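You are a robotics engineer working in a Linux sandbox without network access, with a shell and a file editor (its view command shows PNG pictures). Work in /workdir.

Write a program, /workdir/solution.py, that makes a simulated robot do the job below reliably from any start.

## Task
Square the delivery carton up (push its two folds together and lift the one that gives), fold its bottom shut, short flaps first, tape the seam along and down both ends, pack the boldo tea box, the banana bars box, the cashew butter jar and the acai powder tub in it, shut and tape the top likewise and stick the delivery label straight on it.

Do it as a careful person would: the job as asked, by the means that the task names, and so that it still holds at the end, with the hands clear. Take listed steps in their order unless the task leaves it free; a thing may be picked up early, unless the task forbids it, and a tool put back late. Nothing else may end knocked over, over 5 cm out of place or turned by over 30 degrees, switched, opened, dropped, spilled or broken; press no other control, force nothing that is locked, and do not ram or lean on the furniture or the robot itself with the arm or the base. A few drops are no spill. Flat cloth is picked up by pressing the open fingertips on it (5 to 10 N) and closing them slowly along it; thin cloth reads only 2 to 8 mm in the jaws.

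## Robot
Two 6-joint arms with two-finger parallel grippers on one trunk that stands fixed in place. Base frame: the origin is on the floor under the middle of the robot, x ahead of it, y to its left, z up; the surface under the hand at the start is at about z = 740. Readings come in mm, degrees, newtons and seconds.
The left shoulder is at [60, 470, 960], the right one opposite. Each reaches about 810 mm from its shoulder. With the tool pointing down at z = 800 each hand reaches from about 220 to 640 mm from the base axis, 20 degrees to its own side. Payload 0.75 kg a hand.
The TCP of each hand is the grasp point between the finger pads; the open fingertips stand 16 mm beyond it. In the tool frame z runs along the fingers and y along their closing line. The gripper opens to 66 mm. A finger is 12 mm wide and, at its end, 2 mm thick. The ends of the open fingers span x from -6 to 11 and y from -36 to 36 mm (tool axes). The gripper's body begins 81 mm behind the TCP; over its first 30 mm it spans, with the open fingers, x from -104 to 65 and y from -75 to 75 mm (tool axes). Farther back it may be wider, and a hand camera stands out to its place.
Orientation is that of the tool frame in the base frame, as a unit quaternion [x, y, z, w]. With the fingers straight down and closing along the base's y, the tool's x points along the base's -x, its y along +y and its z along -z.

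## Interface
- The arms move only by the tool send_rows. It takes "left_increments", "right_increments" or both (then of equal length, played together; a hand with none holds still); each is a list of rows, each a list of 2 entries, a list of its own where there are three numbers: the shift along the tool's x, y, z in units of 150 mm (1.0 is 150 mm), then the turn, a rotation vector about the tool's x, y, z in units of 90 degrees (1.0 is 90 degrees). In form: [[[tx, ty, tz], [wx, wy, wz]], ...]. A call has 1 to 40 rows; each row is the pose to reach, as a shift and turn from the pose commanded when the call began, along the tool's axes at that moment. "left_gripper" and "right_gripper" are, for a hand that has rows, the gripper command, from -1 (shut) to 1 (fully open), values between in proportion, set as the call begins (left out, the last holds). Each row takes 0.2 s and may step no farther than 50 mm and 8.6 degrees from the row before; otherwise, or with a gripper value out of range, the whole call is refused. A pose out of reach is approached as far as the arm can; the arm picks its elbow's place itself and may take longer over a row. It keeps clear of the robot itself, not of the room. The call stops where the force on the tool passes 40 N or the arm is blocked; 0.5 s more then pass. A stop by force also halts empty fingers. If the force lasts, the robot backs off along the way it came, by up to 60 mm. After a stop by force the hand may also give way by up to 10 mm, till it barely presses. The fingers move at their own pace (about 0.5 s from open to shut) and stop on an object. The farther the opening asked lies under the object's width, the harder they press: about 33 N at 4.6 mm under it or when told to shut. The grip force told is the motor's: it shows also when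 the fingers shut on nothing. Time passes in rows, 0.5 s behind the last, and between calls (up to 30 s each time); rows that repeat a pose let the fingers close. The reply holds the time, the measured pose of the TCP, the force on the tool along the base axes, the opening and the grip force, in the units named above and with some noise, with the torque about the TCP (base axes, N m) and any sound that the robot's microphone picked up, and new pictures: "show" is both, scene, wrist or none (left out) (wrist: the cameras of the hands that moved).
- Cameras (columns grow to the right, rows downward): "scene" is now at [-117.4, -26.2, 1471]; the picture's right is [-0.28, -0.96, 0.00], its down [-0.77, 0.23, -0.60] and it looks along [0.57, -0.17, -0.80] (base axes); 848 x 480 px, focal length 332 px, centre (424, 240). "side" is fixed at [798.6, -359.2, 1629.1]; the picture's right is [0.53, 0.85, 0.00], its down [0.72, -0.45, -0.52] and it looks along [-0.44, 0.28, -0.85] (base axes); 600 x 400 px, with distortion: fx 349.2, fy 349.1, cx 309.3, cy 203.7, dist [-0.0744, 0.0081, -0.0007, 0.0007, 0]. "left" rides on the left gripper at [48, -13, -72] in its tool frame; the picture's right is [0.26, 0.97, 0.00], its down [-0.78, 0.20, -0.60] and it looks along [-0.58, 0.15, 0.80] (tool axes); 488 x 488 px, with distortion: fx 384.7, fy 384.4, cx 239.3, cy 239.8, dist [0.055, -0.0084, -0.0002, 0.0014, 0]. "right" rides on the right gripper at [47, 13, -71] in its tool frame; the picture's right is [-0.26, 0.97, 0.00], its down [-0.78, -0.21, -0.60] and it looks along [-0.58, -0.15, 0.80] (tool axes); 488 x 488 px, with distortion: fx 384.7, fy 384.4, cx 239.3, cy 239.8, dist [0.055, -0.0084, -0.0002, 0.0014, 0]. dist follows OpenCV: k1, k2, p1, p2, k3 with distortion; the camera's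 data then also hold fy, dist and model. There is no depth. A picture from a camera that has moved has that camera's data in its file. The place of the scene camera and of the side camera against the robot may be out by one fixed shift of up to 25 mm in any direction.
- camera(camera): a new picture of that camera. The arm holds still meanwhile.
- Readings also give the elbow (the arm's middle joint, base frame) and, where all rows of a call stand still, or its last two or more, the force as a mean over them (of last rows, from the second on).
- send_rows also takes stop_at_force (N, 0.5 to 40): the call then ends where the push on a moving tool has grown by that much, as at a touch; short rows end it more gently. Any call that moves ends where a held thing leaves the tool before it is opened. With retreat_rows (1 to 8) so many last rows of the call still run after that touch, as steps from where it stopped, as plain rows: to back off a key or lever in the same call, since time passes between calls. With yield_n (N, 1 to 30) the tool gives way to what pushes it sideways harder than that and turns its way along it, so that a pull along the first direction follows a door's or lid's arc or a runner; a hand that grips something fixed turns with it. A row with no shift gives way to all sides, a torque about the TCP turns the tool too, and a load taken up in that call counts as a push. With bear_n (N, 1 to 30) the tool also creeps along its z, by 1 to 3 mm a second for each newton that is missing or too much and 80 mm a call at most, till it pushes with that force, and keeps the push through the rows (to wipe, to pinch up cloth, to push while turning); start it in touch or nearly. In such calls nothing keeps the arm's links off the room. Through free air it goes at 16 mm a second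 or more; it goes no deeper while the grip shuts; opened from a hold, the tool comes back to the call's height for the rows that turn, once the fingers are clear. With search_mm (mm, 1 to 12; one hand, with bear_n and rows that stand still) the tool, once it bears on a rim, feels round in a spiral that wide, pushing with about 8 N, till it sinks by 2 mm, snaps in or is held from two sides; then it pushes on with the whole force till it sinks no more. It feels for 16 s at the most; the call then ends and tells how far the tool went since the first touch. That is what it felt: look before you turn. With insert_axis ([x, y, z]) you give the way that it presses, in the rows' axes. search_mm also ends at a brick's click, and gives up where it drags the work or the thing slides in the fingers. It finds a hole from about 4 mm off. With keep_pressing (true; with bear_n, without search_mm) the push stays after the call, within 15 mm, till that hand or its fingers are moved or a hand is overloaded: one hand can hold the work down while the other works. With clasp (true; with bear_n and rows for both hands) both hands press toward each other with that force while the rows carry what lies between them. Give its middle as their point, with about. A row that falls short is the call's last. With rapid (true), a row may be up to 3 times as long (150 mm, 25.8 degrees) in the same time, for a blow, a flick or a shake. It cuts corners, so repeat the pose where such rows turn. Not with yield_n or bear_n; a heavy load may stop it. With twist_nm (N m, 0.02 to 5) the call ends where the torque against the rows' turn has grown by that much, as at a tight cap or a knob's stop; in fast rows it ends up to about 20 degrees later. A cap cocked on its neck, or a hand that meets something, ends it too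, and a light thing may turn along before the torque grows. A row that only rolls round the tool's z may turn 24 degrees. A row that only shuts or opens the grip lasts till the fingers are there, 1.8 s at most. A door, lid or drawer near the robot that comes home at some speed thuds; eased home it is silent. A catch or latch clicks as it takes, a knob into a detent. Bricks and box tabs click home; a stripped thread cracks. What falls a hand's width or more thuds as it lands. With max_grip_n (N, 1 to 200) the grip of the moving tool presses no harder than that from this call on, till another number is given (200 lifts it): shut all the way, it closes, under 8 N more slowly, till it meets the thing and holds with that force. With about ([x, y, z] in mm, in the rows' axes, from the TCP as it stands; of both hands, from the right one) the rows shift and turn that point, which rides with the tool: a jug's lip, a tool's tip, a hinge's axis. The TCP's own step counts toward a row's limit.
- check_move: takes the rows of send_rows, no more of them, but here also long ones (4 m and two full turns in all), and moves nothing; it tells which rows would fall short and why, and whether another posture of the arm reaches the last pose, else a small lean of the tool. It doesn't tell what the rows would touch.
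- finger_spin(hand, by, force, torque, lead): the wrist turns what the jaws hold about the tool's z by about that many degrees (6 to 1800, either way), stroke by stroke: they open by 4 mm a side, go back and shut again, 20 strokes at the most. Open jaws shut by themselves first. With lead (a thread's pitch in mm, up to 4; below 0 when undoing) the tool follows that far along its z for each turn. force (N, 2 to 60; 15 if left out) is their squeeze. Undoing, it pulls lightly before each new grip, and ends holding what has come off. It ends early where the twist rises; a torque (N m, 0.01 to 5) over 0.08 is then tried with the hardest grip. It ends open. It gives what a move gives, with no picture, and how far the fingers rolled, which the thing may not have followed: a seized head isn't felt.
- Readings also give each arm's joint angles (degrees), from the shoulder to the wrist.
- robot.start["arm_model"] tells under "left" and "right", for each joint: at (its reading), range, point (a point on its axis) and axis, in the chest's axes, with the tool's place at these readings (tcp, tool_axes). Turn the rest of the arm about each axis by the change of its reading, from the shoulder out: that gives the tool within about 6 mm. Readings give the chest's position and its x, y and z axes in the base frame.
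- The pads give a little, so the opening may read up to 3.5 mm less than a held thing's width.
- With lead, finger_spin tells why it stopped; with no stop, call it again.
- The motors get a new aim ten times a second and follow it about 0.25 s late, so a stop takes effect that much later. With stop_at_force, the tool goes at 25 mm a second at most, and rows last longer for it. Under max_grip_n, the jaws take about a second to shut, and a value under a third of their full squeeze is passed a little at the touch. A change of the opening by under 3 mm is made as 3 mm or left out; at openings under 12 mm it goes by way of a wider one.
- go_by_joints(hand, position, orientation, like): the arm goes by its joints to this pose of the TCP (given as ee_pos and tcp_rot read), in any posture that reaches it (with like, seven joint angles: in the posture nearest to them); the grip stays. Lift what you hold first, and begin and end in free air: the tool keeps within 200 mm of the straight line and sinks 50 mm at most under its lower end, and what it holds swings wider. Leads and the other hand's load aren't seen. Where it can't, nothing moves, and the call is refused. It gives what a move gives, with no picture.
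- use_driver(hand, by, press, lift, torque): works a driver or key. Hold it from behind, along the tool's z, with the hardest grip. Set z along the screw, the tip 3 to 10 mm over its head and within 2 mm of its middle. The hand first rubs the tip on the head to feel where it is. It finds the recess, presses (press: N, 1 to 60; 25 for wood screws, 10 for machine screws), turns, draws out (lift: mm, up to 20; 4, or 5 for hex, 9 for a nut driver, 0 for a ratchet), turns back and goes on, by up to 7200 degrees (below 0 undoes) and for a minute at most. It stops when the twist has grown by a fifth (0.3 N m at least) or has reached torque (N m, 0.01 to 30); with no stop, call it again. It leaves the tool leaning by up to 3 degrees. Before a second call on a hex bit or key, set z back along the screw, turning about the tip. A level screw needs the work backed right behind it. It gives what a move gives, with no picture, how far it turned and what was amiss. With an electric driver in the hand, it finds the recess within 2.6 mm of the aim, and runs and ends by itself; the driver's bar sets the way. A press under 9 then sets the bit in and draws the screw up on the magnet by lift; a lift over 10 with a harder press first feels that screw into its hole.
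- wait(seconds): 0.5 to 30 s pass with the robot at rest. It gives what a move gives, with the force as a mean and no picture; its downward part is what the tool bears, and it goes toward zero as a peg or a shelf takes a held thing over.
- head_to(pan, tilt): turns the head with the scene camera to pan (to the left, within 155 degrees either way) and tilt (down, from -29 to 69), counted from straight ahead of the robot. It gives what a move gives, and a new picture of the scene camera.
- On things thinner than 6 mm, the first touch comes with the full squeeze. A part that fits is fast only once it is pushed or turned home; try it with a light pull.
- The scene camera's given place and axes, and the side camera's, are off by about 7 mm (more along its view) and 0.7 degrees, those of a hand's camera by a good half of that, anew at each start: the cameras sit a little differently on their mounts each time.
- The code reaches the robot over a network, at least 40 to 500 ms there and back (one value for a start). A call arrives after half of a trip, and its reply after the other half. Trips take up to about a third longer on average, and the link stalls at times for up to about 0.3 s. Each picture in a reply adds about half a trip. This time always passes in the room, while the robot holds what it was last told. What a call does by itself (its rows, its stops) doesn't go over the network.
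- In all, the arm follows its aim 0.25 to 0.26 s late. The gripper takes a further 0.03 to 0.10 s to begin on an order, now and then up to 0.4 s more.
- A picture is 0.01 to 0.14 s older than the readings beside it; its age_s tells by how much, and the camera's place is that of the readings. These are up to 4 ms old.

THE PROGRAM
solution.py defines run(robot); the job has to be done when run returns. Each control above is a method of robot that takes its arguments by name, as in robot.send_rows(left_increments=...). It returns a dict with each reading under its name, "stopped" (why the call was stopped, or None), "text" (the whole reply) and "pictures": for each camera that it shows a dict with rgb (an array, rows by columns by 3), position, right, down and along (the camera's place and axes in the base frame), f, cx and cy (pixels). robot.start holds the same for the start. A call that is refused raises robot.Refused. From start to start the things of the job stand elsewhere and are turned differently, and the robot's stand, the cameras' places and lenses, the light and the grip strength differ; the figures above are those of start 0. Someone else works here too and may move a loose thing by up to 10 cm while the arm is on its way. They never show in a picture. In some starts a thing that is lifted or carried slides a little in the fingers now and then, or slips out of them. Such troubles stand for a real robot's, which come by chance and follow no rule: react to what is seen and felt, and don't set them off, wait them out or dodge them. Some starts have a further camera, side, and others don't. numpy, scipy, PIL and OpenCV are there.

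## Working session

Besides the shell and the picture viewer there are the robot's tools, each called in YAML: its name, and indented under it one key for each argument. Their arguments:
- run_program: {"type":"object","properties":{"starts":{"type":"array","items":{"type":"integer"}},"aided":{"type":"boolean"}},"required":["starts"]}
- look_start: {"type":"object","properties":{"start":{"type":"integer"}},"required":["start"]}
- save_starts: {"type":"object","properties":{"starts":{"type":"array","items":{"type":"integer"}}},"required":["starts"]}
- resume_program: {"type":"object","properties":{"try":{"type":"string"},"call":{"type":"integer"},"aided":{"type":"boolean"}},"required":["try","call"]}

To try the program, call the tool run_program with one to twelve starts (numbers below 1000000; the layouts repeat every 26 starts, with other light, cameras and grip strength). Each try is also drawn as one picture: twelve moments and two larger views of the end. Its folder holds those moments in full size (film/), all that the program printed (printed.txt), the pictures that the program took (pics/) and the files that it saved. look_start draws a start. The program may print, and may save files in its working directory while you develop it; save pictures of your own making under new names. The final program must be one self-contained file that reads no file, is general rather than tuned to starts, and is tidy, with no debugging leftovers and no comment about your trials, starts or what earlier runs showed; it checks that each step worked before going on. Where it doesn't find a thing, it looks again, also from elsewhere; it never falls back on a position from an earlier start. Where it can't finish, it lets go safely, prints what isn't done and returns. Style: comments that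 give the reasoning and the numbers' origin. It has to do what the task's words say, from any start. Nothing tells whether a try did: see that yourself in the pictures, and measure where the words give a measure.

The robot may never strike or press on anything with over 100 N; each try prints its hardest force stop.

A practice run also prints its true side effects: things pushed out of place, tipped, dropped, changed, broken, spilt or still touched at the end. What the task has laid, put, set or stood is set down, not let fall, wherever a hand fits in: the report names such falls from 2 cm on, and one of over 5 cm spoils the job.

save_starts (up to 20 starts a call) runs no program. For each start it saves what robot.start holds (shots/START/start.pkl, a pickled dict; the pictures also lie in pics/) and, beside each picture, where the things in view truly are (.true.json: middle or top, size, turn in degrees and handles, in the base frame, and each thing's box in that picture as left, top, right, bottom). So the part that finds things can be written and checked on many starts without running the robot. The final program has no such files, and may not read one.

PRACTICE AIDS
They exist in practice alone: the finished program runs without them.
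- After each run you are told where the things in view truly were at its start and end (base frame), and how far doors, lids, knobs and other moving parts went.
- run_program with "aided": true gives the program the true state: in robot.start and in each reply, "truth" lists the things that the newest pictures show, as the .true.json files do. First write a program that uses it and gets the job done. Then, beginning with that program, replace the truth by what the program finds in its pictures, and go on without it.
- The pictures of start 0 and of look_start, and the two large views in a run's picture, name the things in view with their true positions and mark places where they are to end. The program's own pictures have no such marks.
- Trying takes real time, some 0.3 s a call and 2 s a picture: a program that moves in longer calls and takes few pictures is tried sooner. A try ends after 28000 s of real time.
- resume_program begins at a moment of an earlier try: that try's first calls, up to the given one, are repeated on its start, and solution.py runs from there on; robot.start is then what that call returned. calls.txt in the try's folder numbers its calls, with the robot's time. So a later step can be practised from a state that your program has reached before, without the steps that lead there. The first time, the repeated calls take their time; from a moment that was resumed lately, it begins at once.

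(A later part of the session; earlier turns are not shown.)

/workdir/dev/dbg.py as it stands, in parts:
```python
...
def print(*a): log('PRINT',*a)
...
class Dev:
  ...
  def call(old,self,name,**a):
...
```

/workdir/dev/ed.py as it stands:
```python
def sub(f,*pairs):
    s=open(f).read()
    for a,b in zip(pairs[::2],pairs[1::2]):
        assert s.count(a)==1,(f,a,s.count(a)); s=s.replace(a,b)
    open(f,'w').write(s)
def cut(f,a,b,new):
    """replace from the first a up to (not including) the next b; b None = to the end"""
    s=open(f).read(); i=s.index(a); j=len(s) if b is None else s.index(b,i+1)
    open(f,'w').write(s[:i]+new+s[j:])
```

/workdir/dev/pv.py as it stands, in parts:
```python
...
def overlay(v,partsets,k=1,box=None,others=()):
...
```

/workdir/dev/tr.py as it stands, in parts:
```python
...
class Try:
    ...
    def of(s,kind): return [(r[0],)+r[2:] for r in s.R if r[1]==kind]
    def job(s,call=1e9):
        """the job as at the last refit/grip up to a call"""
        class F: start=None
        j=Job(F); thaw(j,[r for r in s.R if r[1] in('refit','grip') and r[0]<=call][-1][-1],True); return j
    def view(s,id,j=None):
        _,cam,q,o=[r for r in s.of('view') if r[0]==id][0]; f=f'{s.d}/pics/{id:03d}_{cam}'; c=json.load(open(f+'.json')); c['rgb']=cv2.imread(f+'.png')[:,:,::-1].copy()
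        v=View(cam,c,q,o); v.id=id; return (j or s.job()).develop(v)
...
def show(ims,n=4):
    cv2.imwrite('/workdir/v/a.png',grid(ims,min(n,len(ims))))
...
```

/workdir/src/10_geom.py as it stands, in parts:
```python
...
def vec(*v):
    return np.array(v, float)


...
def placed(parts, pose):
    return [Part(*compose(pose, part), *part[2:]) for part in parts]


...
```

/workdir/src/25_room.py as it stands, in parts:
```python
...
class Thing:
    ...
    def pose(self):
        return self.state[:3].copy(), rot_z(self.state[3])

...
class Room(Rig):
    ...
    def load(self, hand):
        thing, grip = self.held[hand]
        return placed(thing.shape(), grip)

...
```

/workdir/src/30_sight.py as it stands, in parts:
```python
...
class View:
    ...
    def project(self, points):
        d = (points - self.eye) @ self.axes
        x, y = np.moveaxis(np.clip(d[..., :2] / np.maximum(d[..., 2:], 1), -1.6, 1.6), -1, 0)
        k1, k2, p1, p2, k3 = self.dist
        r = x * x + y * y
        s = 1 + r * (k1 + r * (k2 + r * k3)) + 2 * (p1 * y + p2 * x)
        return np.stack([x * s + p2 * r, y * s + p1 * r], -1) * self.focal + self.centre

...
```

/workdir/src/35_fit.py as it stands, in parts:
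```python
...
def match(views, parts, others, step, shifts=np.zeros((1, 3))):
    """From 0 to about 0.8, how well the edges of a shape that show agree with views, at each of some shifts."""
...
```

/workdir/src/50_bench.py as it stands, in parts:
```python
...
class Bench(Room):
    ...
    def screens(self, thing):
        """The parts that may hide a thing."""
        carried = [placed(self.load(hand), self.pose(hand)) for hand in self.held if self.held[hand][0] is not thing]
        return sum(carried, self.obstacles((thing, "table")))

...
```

```bash
cd /workdir; W=150 ./lg 8 '== 3' 12; W=190 ./lg 2 '== 4' 14; grep -A30 '== 4' runs/078_start2/log.txt | grep chose | head -4; cd dev; cat > t2.py <<'EOF'
from tr import *
ims=[]
for s in (11,14,20):
    T=Try(s); c=T.of('grip')[0][0]; j=T.job(c); parts=placed(j.load('right'),j.pose('right'))
    for k in (1,2):
        v=T.view(c+k,j); ims.append(overlay(v,[parts],3 if k==1 else 1,330,j.screens(j.gun))); print(s,v.name,match([v],parts,j.screens(j.gun),8))
show(ims,6)
EOF
python3 t2.py
```

```text
--- /workdir/runs/078_start8
== 3 shut the bottom #173 t326 real 645
    see carton [176, 177, 178] 0.40 [424,-127,916,-23,1,-1,-3,0,0] d[2,-1,0,0,1,0,-3,1,0]
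  #179 t339 over L m[-1,0,-2] F[-8,9,0] o36 R m[-1,0,0] F[-8,-12,-5] o44 
  #182 t342 near L m[-2,0,1] F[-9,10,-1] o36 R m[0,0,1] F[11,14,1] o44 
  #185 t345 tip L m[-9,-9,-2] F[-13,11,0] o36 R m[10,-5,7] F[11,10,5] o44 C[459,-62,866] y156 t90 W87 B:20,18,0,-1 
  #187 t347 lean L m[-17,-20,7] F[-16,9,12] o40 R m[18,-8,6] F[-1,-10,7] o44 C[467,-81,866] y161 t90 W81 B:55,21,-8,-1 
  #189 t349 flat L m[-15,-21,31] F[-17,6,37] o42 R m[23,-10,22] F[-4,-18,20] o44 C[470,-82,866] y162 t90 W85 B:75,20,-11,-1 T:0,?,-1,? 
  #191 t352 away R m[-1,-1,4] F[-1,-1,-6] o44 C[471,-87,866] y161 t90 W86 B:74,19,-4,-1 T:?,0,-2,? 
    see carton [192] 0.34 [406,-143,916,-20,54,-2,94,0,0] d[-18,-17,0,3,0,-2,0,0,0]
  #197 t358 press R m[0,3,-3] F[2,1,3] o66 C[471,-87,866] y161 t90 W86 B:41,19,-1,-1 T:?,0,?,6 
  #199 t360 hold R m[4,-1,-5] F[9,11,0] o65 C[471,-87,866] y161 t90 W86 B:41,19,-1,-1 T:?,0,?,6 
  #201 t362 away L m[0,1,2] F[8,-16,0] o36 C[442,-70,867] y165 t90 W90 B:35,4,-1,-1 
--- /workdir/runs/078_start2
== 4 tape the bottom #202 t363 real 739
    see carton [205, 206] 0.46 [429,-130,912,-26,84,50,89,50,0] d[0,0,0,0,-2,0,1,-1,0]
  #207 t370 over L m[-1,0,0] F[-9,9,0] o66 
  #208 t372 near L m[-1,0,2] F[1,-1,4] o66 
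  #210 t374 press L m[-1,2,-2] F[2,-2,23] o66 C[472,-62,866] y154 t90 W88 B:90,90,90,90 
    see carton [211] 0.54 [429,-129,912,-25,90,89,90,89,0] d[0,2,0,1,0,-1,0,-1,0]
    see tape gun [212] 0.70 [626,-448,763,17] d[1,0,0,0]
    see tape gun [214, 215] 0.62 [627,-448,763,17] d[1,0,0,0]
  #216 t381 over R m[0,2,-1] F[-18,4,0] o45 
  #220 t384 down R m[-2,0,-5] F[-9,1,3] o45 C[472,-62,866] y154 t90 W88 B:90,90,90,90 
  #223 t388 up R m[-4,0,-3] F[6,-3,-10] o22 C[472,-62,866] y154 t90 W88 B:90,90,90,90 
  ! 224 send_rows ['stops so far: 1, the hardest at 40 N', 'stopped in row 4 (right hand): the force on the tool passed its limit at 40 N
  EXC Trouble: a move was stopped: stopped in row 4 (right hand): the force on the tool passed its limit at 40 N < lose_track:348 < play:378 < travel:675 < tape:1993 < go:2255
  RECOVER
    chose L ['near', 'press'] [0] gap 50 [65,37,61,-32,38,-139]
    chose R ['down', 'up'] [3] gap 34 [2,52,50,0,78,155]
    chose R ['behind', 'stick'] [0] gap 59 [11,23,84,-78,-56,72]
    chose R ['down', 'up'] [3] gap 34 [2,55,52,0,73,155]Traceback (most recent call last):
  File "/workdir/dev/t2.py", line 6, in <module>
    v=T.view(c+k,j); ims.append(overlay(v,[parts],3 if k==1 else 1,330,j.screens(j.gun))); print(s,v.name,match([v],parts,j.screens(j.gun),8))
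  File "/workdir/dev/tr.py", line 17, in view
    _,cam,q,o=[r for r in s.of('view') if r[0]==id][0]; f=f'{s.d}/pics/{id:03d}_{cam}'; c=json.load(open(f+'.json')); c['rgb']=cv2.imread(f+'.png')[:,:,::-1].copy()
                                                                                                    ~~~~^^^^^^^^^^^
FileNotFoundError: [Errno 2] No such file or directory: '/workdir/runs/078_start11/pics/248_scene.json'
```

View /workdir/v/a.png

```text
The path /workdir/v/a.png does not exist. Please provide a valid path.
```

```bash
cd /workdir && ls runs/078_start11/pics | grep png | wc -l; ls runs/078_start11/pics | grep png | sed 's/_.*//' | tr '\n' ' '; du -sh runs; df -h . | tail -1; cat runs/078_start11/printed.txt | cut -c1-200
```

```text
139
000 000 000 000 005 007 010 012 015 018 021 026 030 033 036 040 043 045 048 050 053 055 060 064 066 069 070 075 076 081 084 088 091 093 095 096 101 104 112 115 117 125 126 127 132 134 136 138 140 142 144 146 148 150 152 154 156 158 161 163 165 166 168 170 173 175 178 179 184 185 186 194 196 198 200 201 205 207 209 210 213 216 218 221 222 227 230 231 236 238 240 243 244 247 248 252 253 254 256 257 261 264 268 269 277 280 282 284 285 290 291 292 294 295 300 303 307 308 316 319 321 323 324 330 331 332 334 335 338 341 345 346 354 357 359 360 361 362 363 1.6G	runs
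/dev/vda        252G  3.2G   78G   4% /
```

```bash
cd /workdir/dev && python3 - <<'EOF'
from ed import *
sub('tr.py',"f=f'{s.d}/pics/{id:03d}_{cam}';","ids=[r[0] for r in s.of('view') if r[1]==cam]; f=sorted(glob.glob(f'{s.d}/pics/*_{cam}.png'),key=lambda f:int(f.split('/')[-1].split('_')[0]))[ids.index(id)-len(ids)][:-4];")
EOF
python3 t2.py; tail -2 ../runs/078_start11/calls.txt
```

```text
11 scene [-0.]
11 right [0.1]
14 scene [-0.]
14 right [0.1]
20 scene [-0.1]
20 right [0.]
342 602.1 s camera
343 605.3 s head_to
```

View /workdir/v/a.png

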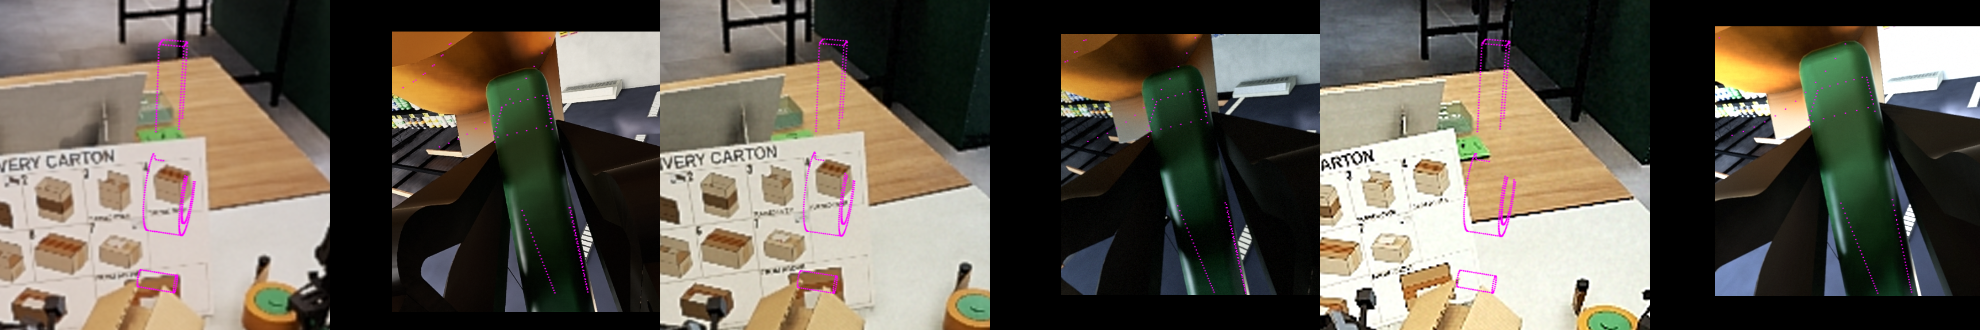

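```bash
cd /workdir/dev && sed -i "s/\[ids.index(id)-len(ids)\]/[ids.index(id)-len(ids)-(cam=='scene')]/" tr.py && python3 t2.py
```

```text
11 scene [-0.]
11 right [0.1]
14 scene [0.]
14 right [0.1]
20 scene [-0.1]
20 right [0.]
```

View /workdir/v/a.png

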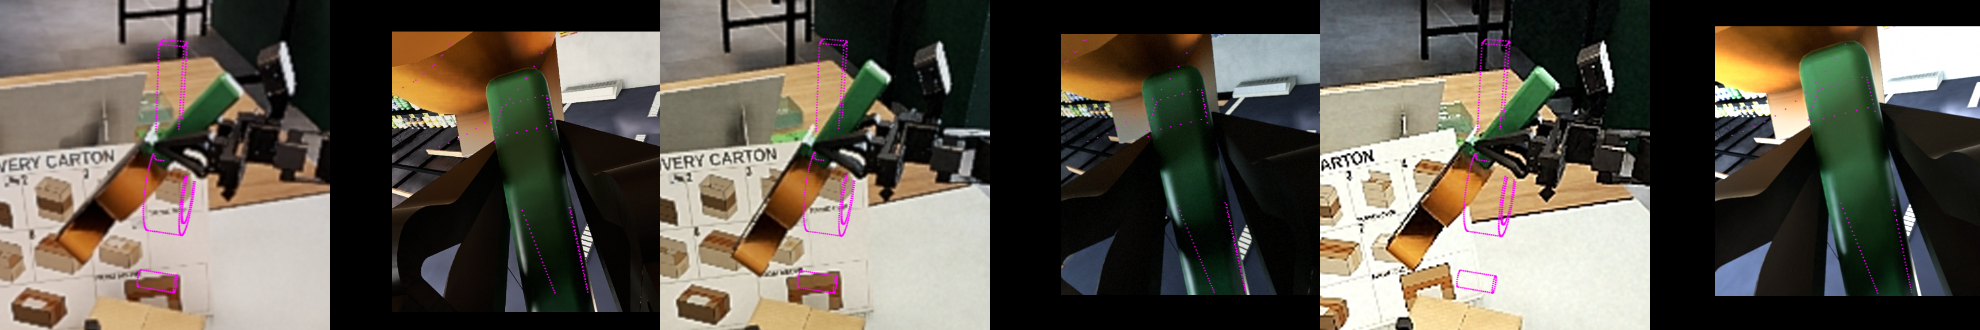

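```bash
cd /workdir/dev && cat > pic.py <<'EOF'
"""pic.py try call.. : the carton in those pictures, with the model's state of that time"""
from tr import *
T=Try(sys.argv[1] if '_' in sys.argv[1] else int(sys.argv[1])); ims=[]; S=int(os.environ.get('S',380))
for c in map(int,sys.argv[2:]):
    c=max(r[0] for r in T.of('view') if r[0]<=c); j=T.job(max(c,T.of('refit')[0][0])); v=T.view(c,j); t={t.name.split()[-1]:t for t in [j.carton,j.gun,j.feeder]}[os.environ.get('T','carton')]
    if v.name!='scene': ims.append(cv2.resize(v.rgb[::-1,::-1,::-1],(S,S))); continue
    m=v.project(t.state[:3]+vec(0,0,float(os.environ.get('UP',0)))); k=S/float(os.environ.get('B',200))
    a=cv2.warpAffine(np.ascontiguousarray(v.rgb[:,:,::-1]),np.array([[k,0,S/2-k*m[0]],[0,k,S/2-k*m[1]]]),(S,S),flags=cv2.INTER_CUBIC); cv2.putText(a,str(c),(4,16),0,.6,(255,0,255),2); ims.append(a)
show(ims,int(os.environ.get('N',4)))
EOF
python3 pic.py 8 185 187 189
```

```text
(no output)
```

View /workdir/v/a.png

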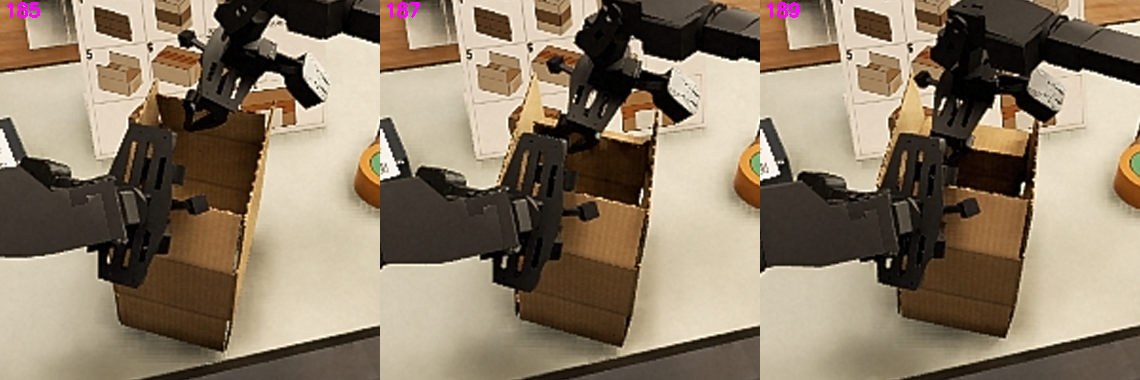

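```bash
cd /workdir && wc -l src/* && ls runs | tail -12
```

```text
   235 src/10_geom.py
   197 src/20_rig.py
   264 src/25_room.py
   169 src/30_sight.py
   137 src/35_fit.py
    85 src/40_things.py
   344 src/45_ways.py
   234 src/50_bench.py
   466 src/60_job.py
  2131 total
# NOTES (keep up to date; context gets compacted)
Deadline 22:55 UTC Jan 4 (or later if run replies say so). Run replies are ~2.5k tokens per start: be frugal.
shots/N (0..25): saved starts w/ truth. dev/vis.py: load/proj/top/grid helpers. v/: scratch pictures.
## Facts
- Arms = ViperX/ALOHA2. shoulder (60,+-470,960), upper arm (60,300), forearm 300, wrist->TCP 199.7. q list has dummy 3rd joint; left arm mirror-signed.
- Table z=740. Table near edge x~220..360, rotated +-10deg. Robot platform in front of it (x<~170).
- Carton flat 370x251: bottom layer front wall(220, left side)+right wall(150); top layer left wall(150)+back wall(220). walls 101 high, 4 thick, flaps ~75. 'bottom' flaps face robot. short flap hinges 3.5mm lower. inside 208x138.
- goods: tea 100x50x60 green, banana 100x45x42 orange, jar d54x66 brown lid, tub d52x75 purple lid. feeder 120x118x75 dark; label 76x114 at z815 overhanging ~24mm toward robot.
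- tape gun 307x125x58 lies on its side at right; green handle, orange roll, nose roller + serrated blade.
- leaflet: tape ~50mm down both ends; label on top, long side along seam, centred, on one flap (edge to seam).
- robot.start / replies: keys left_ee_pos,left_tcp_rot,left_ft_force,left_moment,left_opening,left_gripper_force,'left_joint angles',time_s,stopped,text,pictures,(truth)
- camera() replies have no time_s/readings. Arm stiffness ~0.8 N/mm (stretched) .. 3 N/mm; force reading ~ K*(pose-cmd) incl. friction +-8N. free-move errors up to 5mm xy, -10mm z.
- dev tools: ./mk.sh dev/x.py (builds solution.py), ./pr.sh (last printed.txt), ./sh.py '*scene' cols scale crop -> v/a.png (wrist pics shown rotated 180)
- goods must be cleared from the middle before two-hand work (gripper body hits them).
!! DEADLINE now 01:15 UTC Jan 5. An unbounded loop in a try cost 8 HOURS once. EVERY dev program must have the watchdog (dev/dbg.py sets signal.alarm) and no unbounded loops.
075_start0
075_start14
075_start2
075_start5
076_start5
077_start5
078_start11
078_start14
078_start2
078_start20
078_start3
078_start8
```

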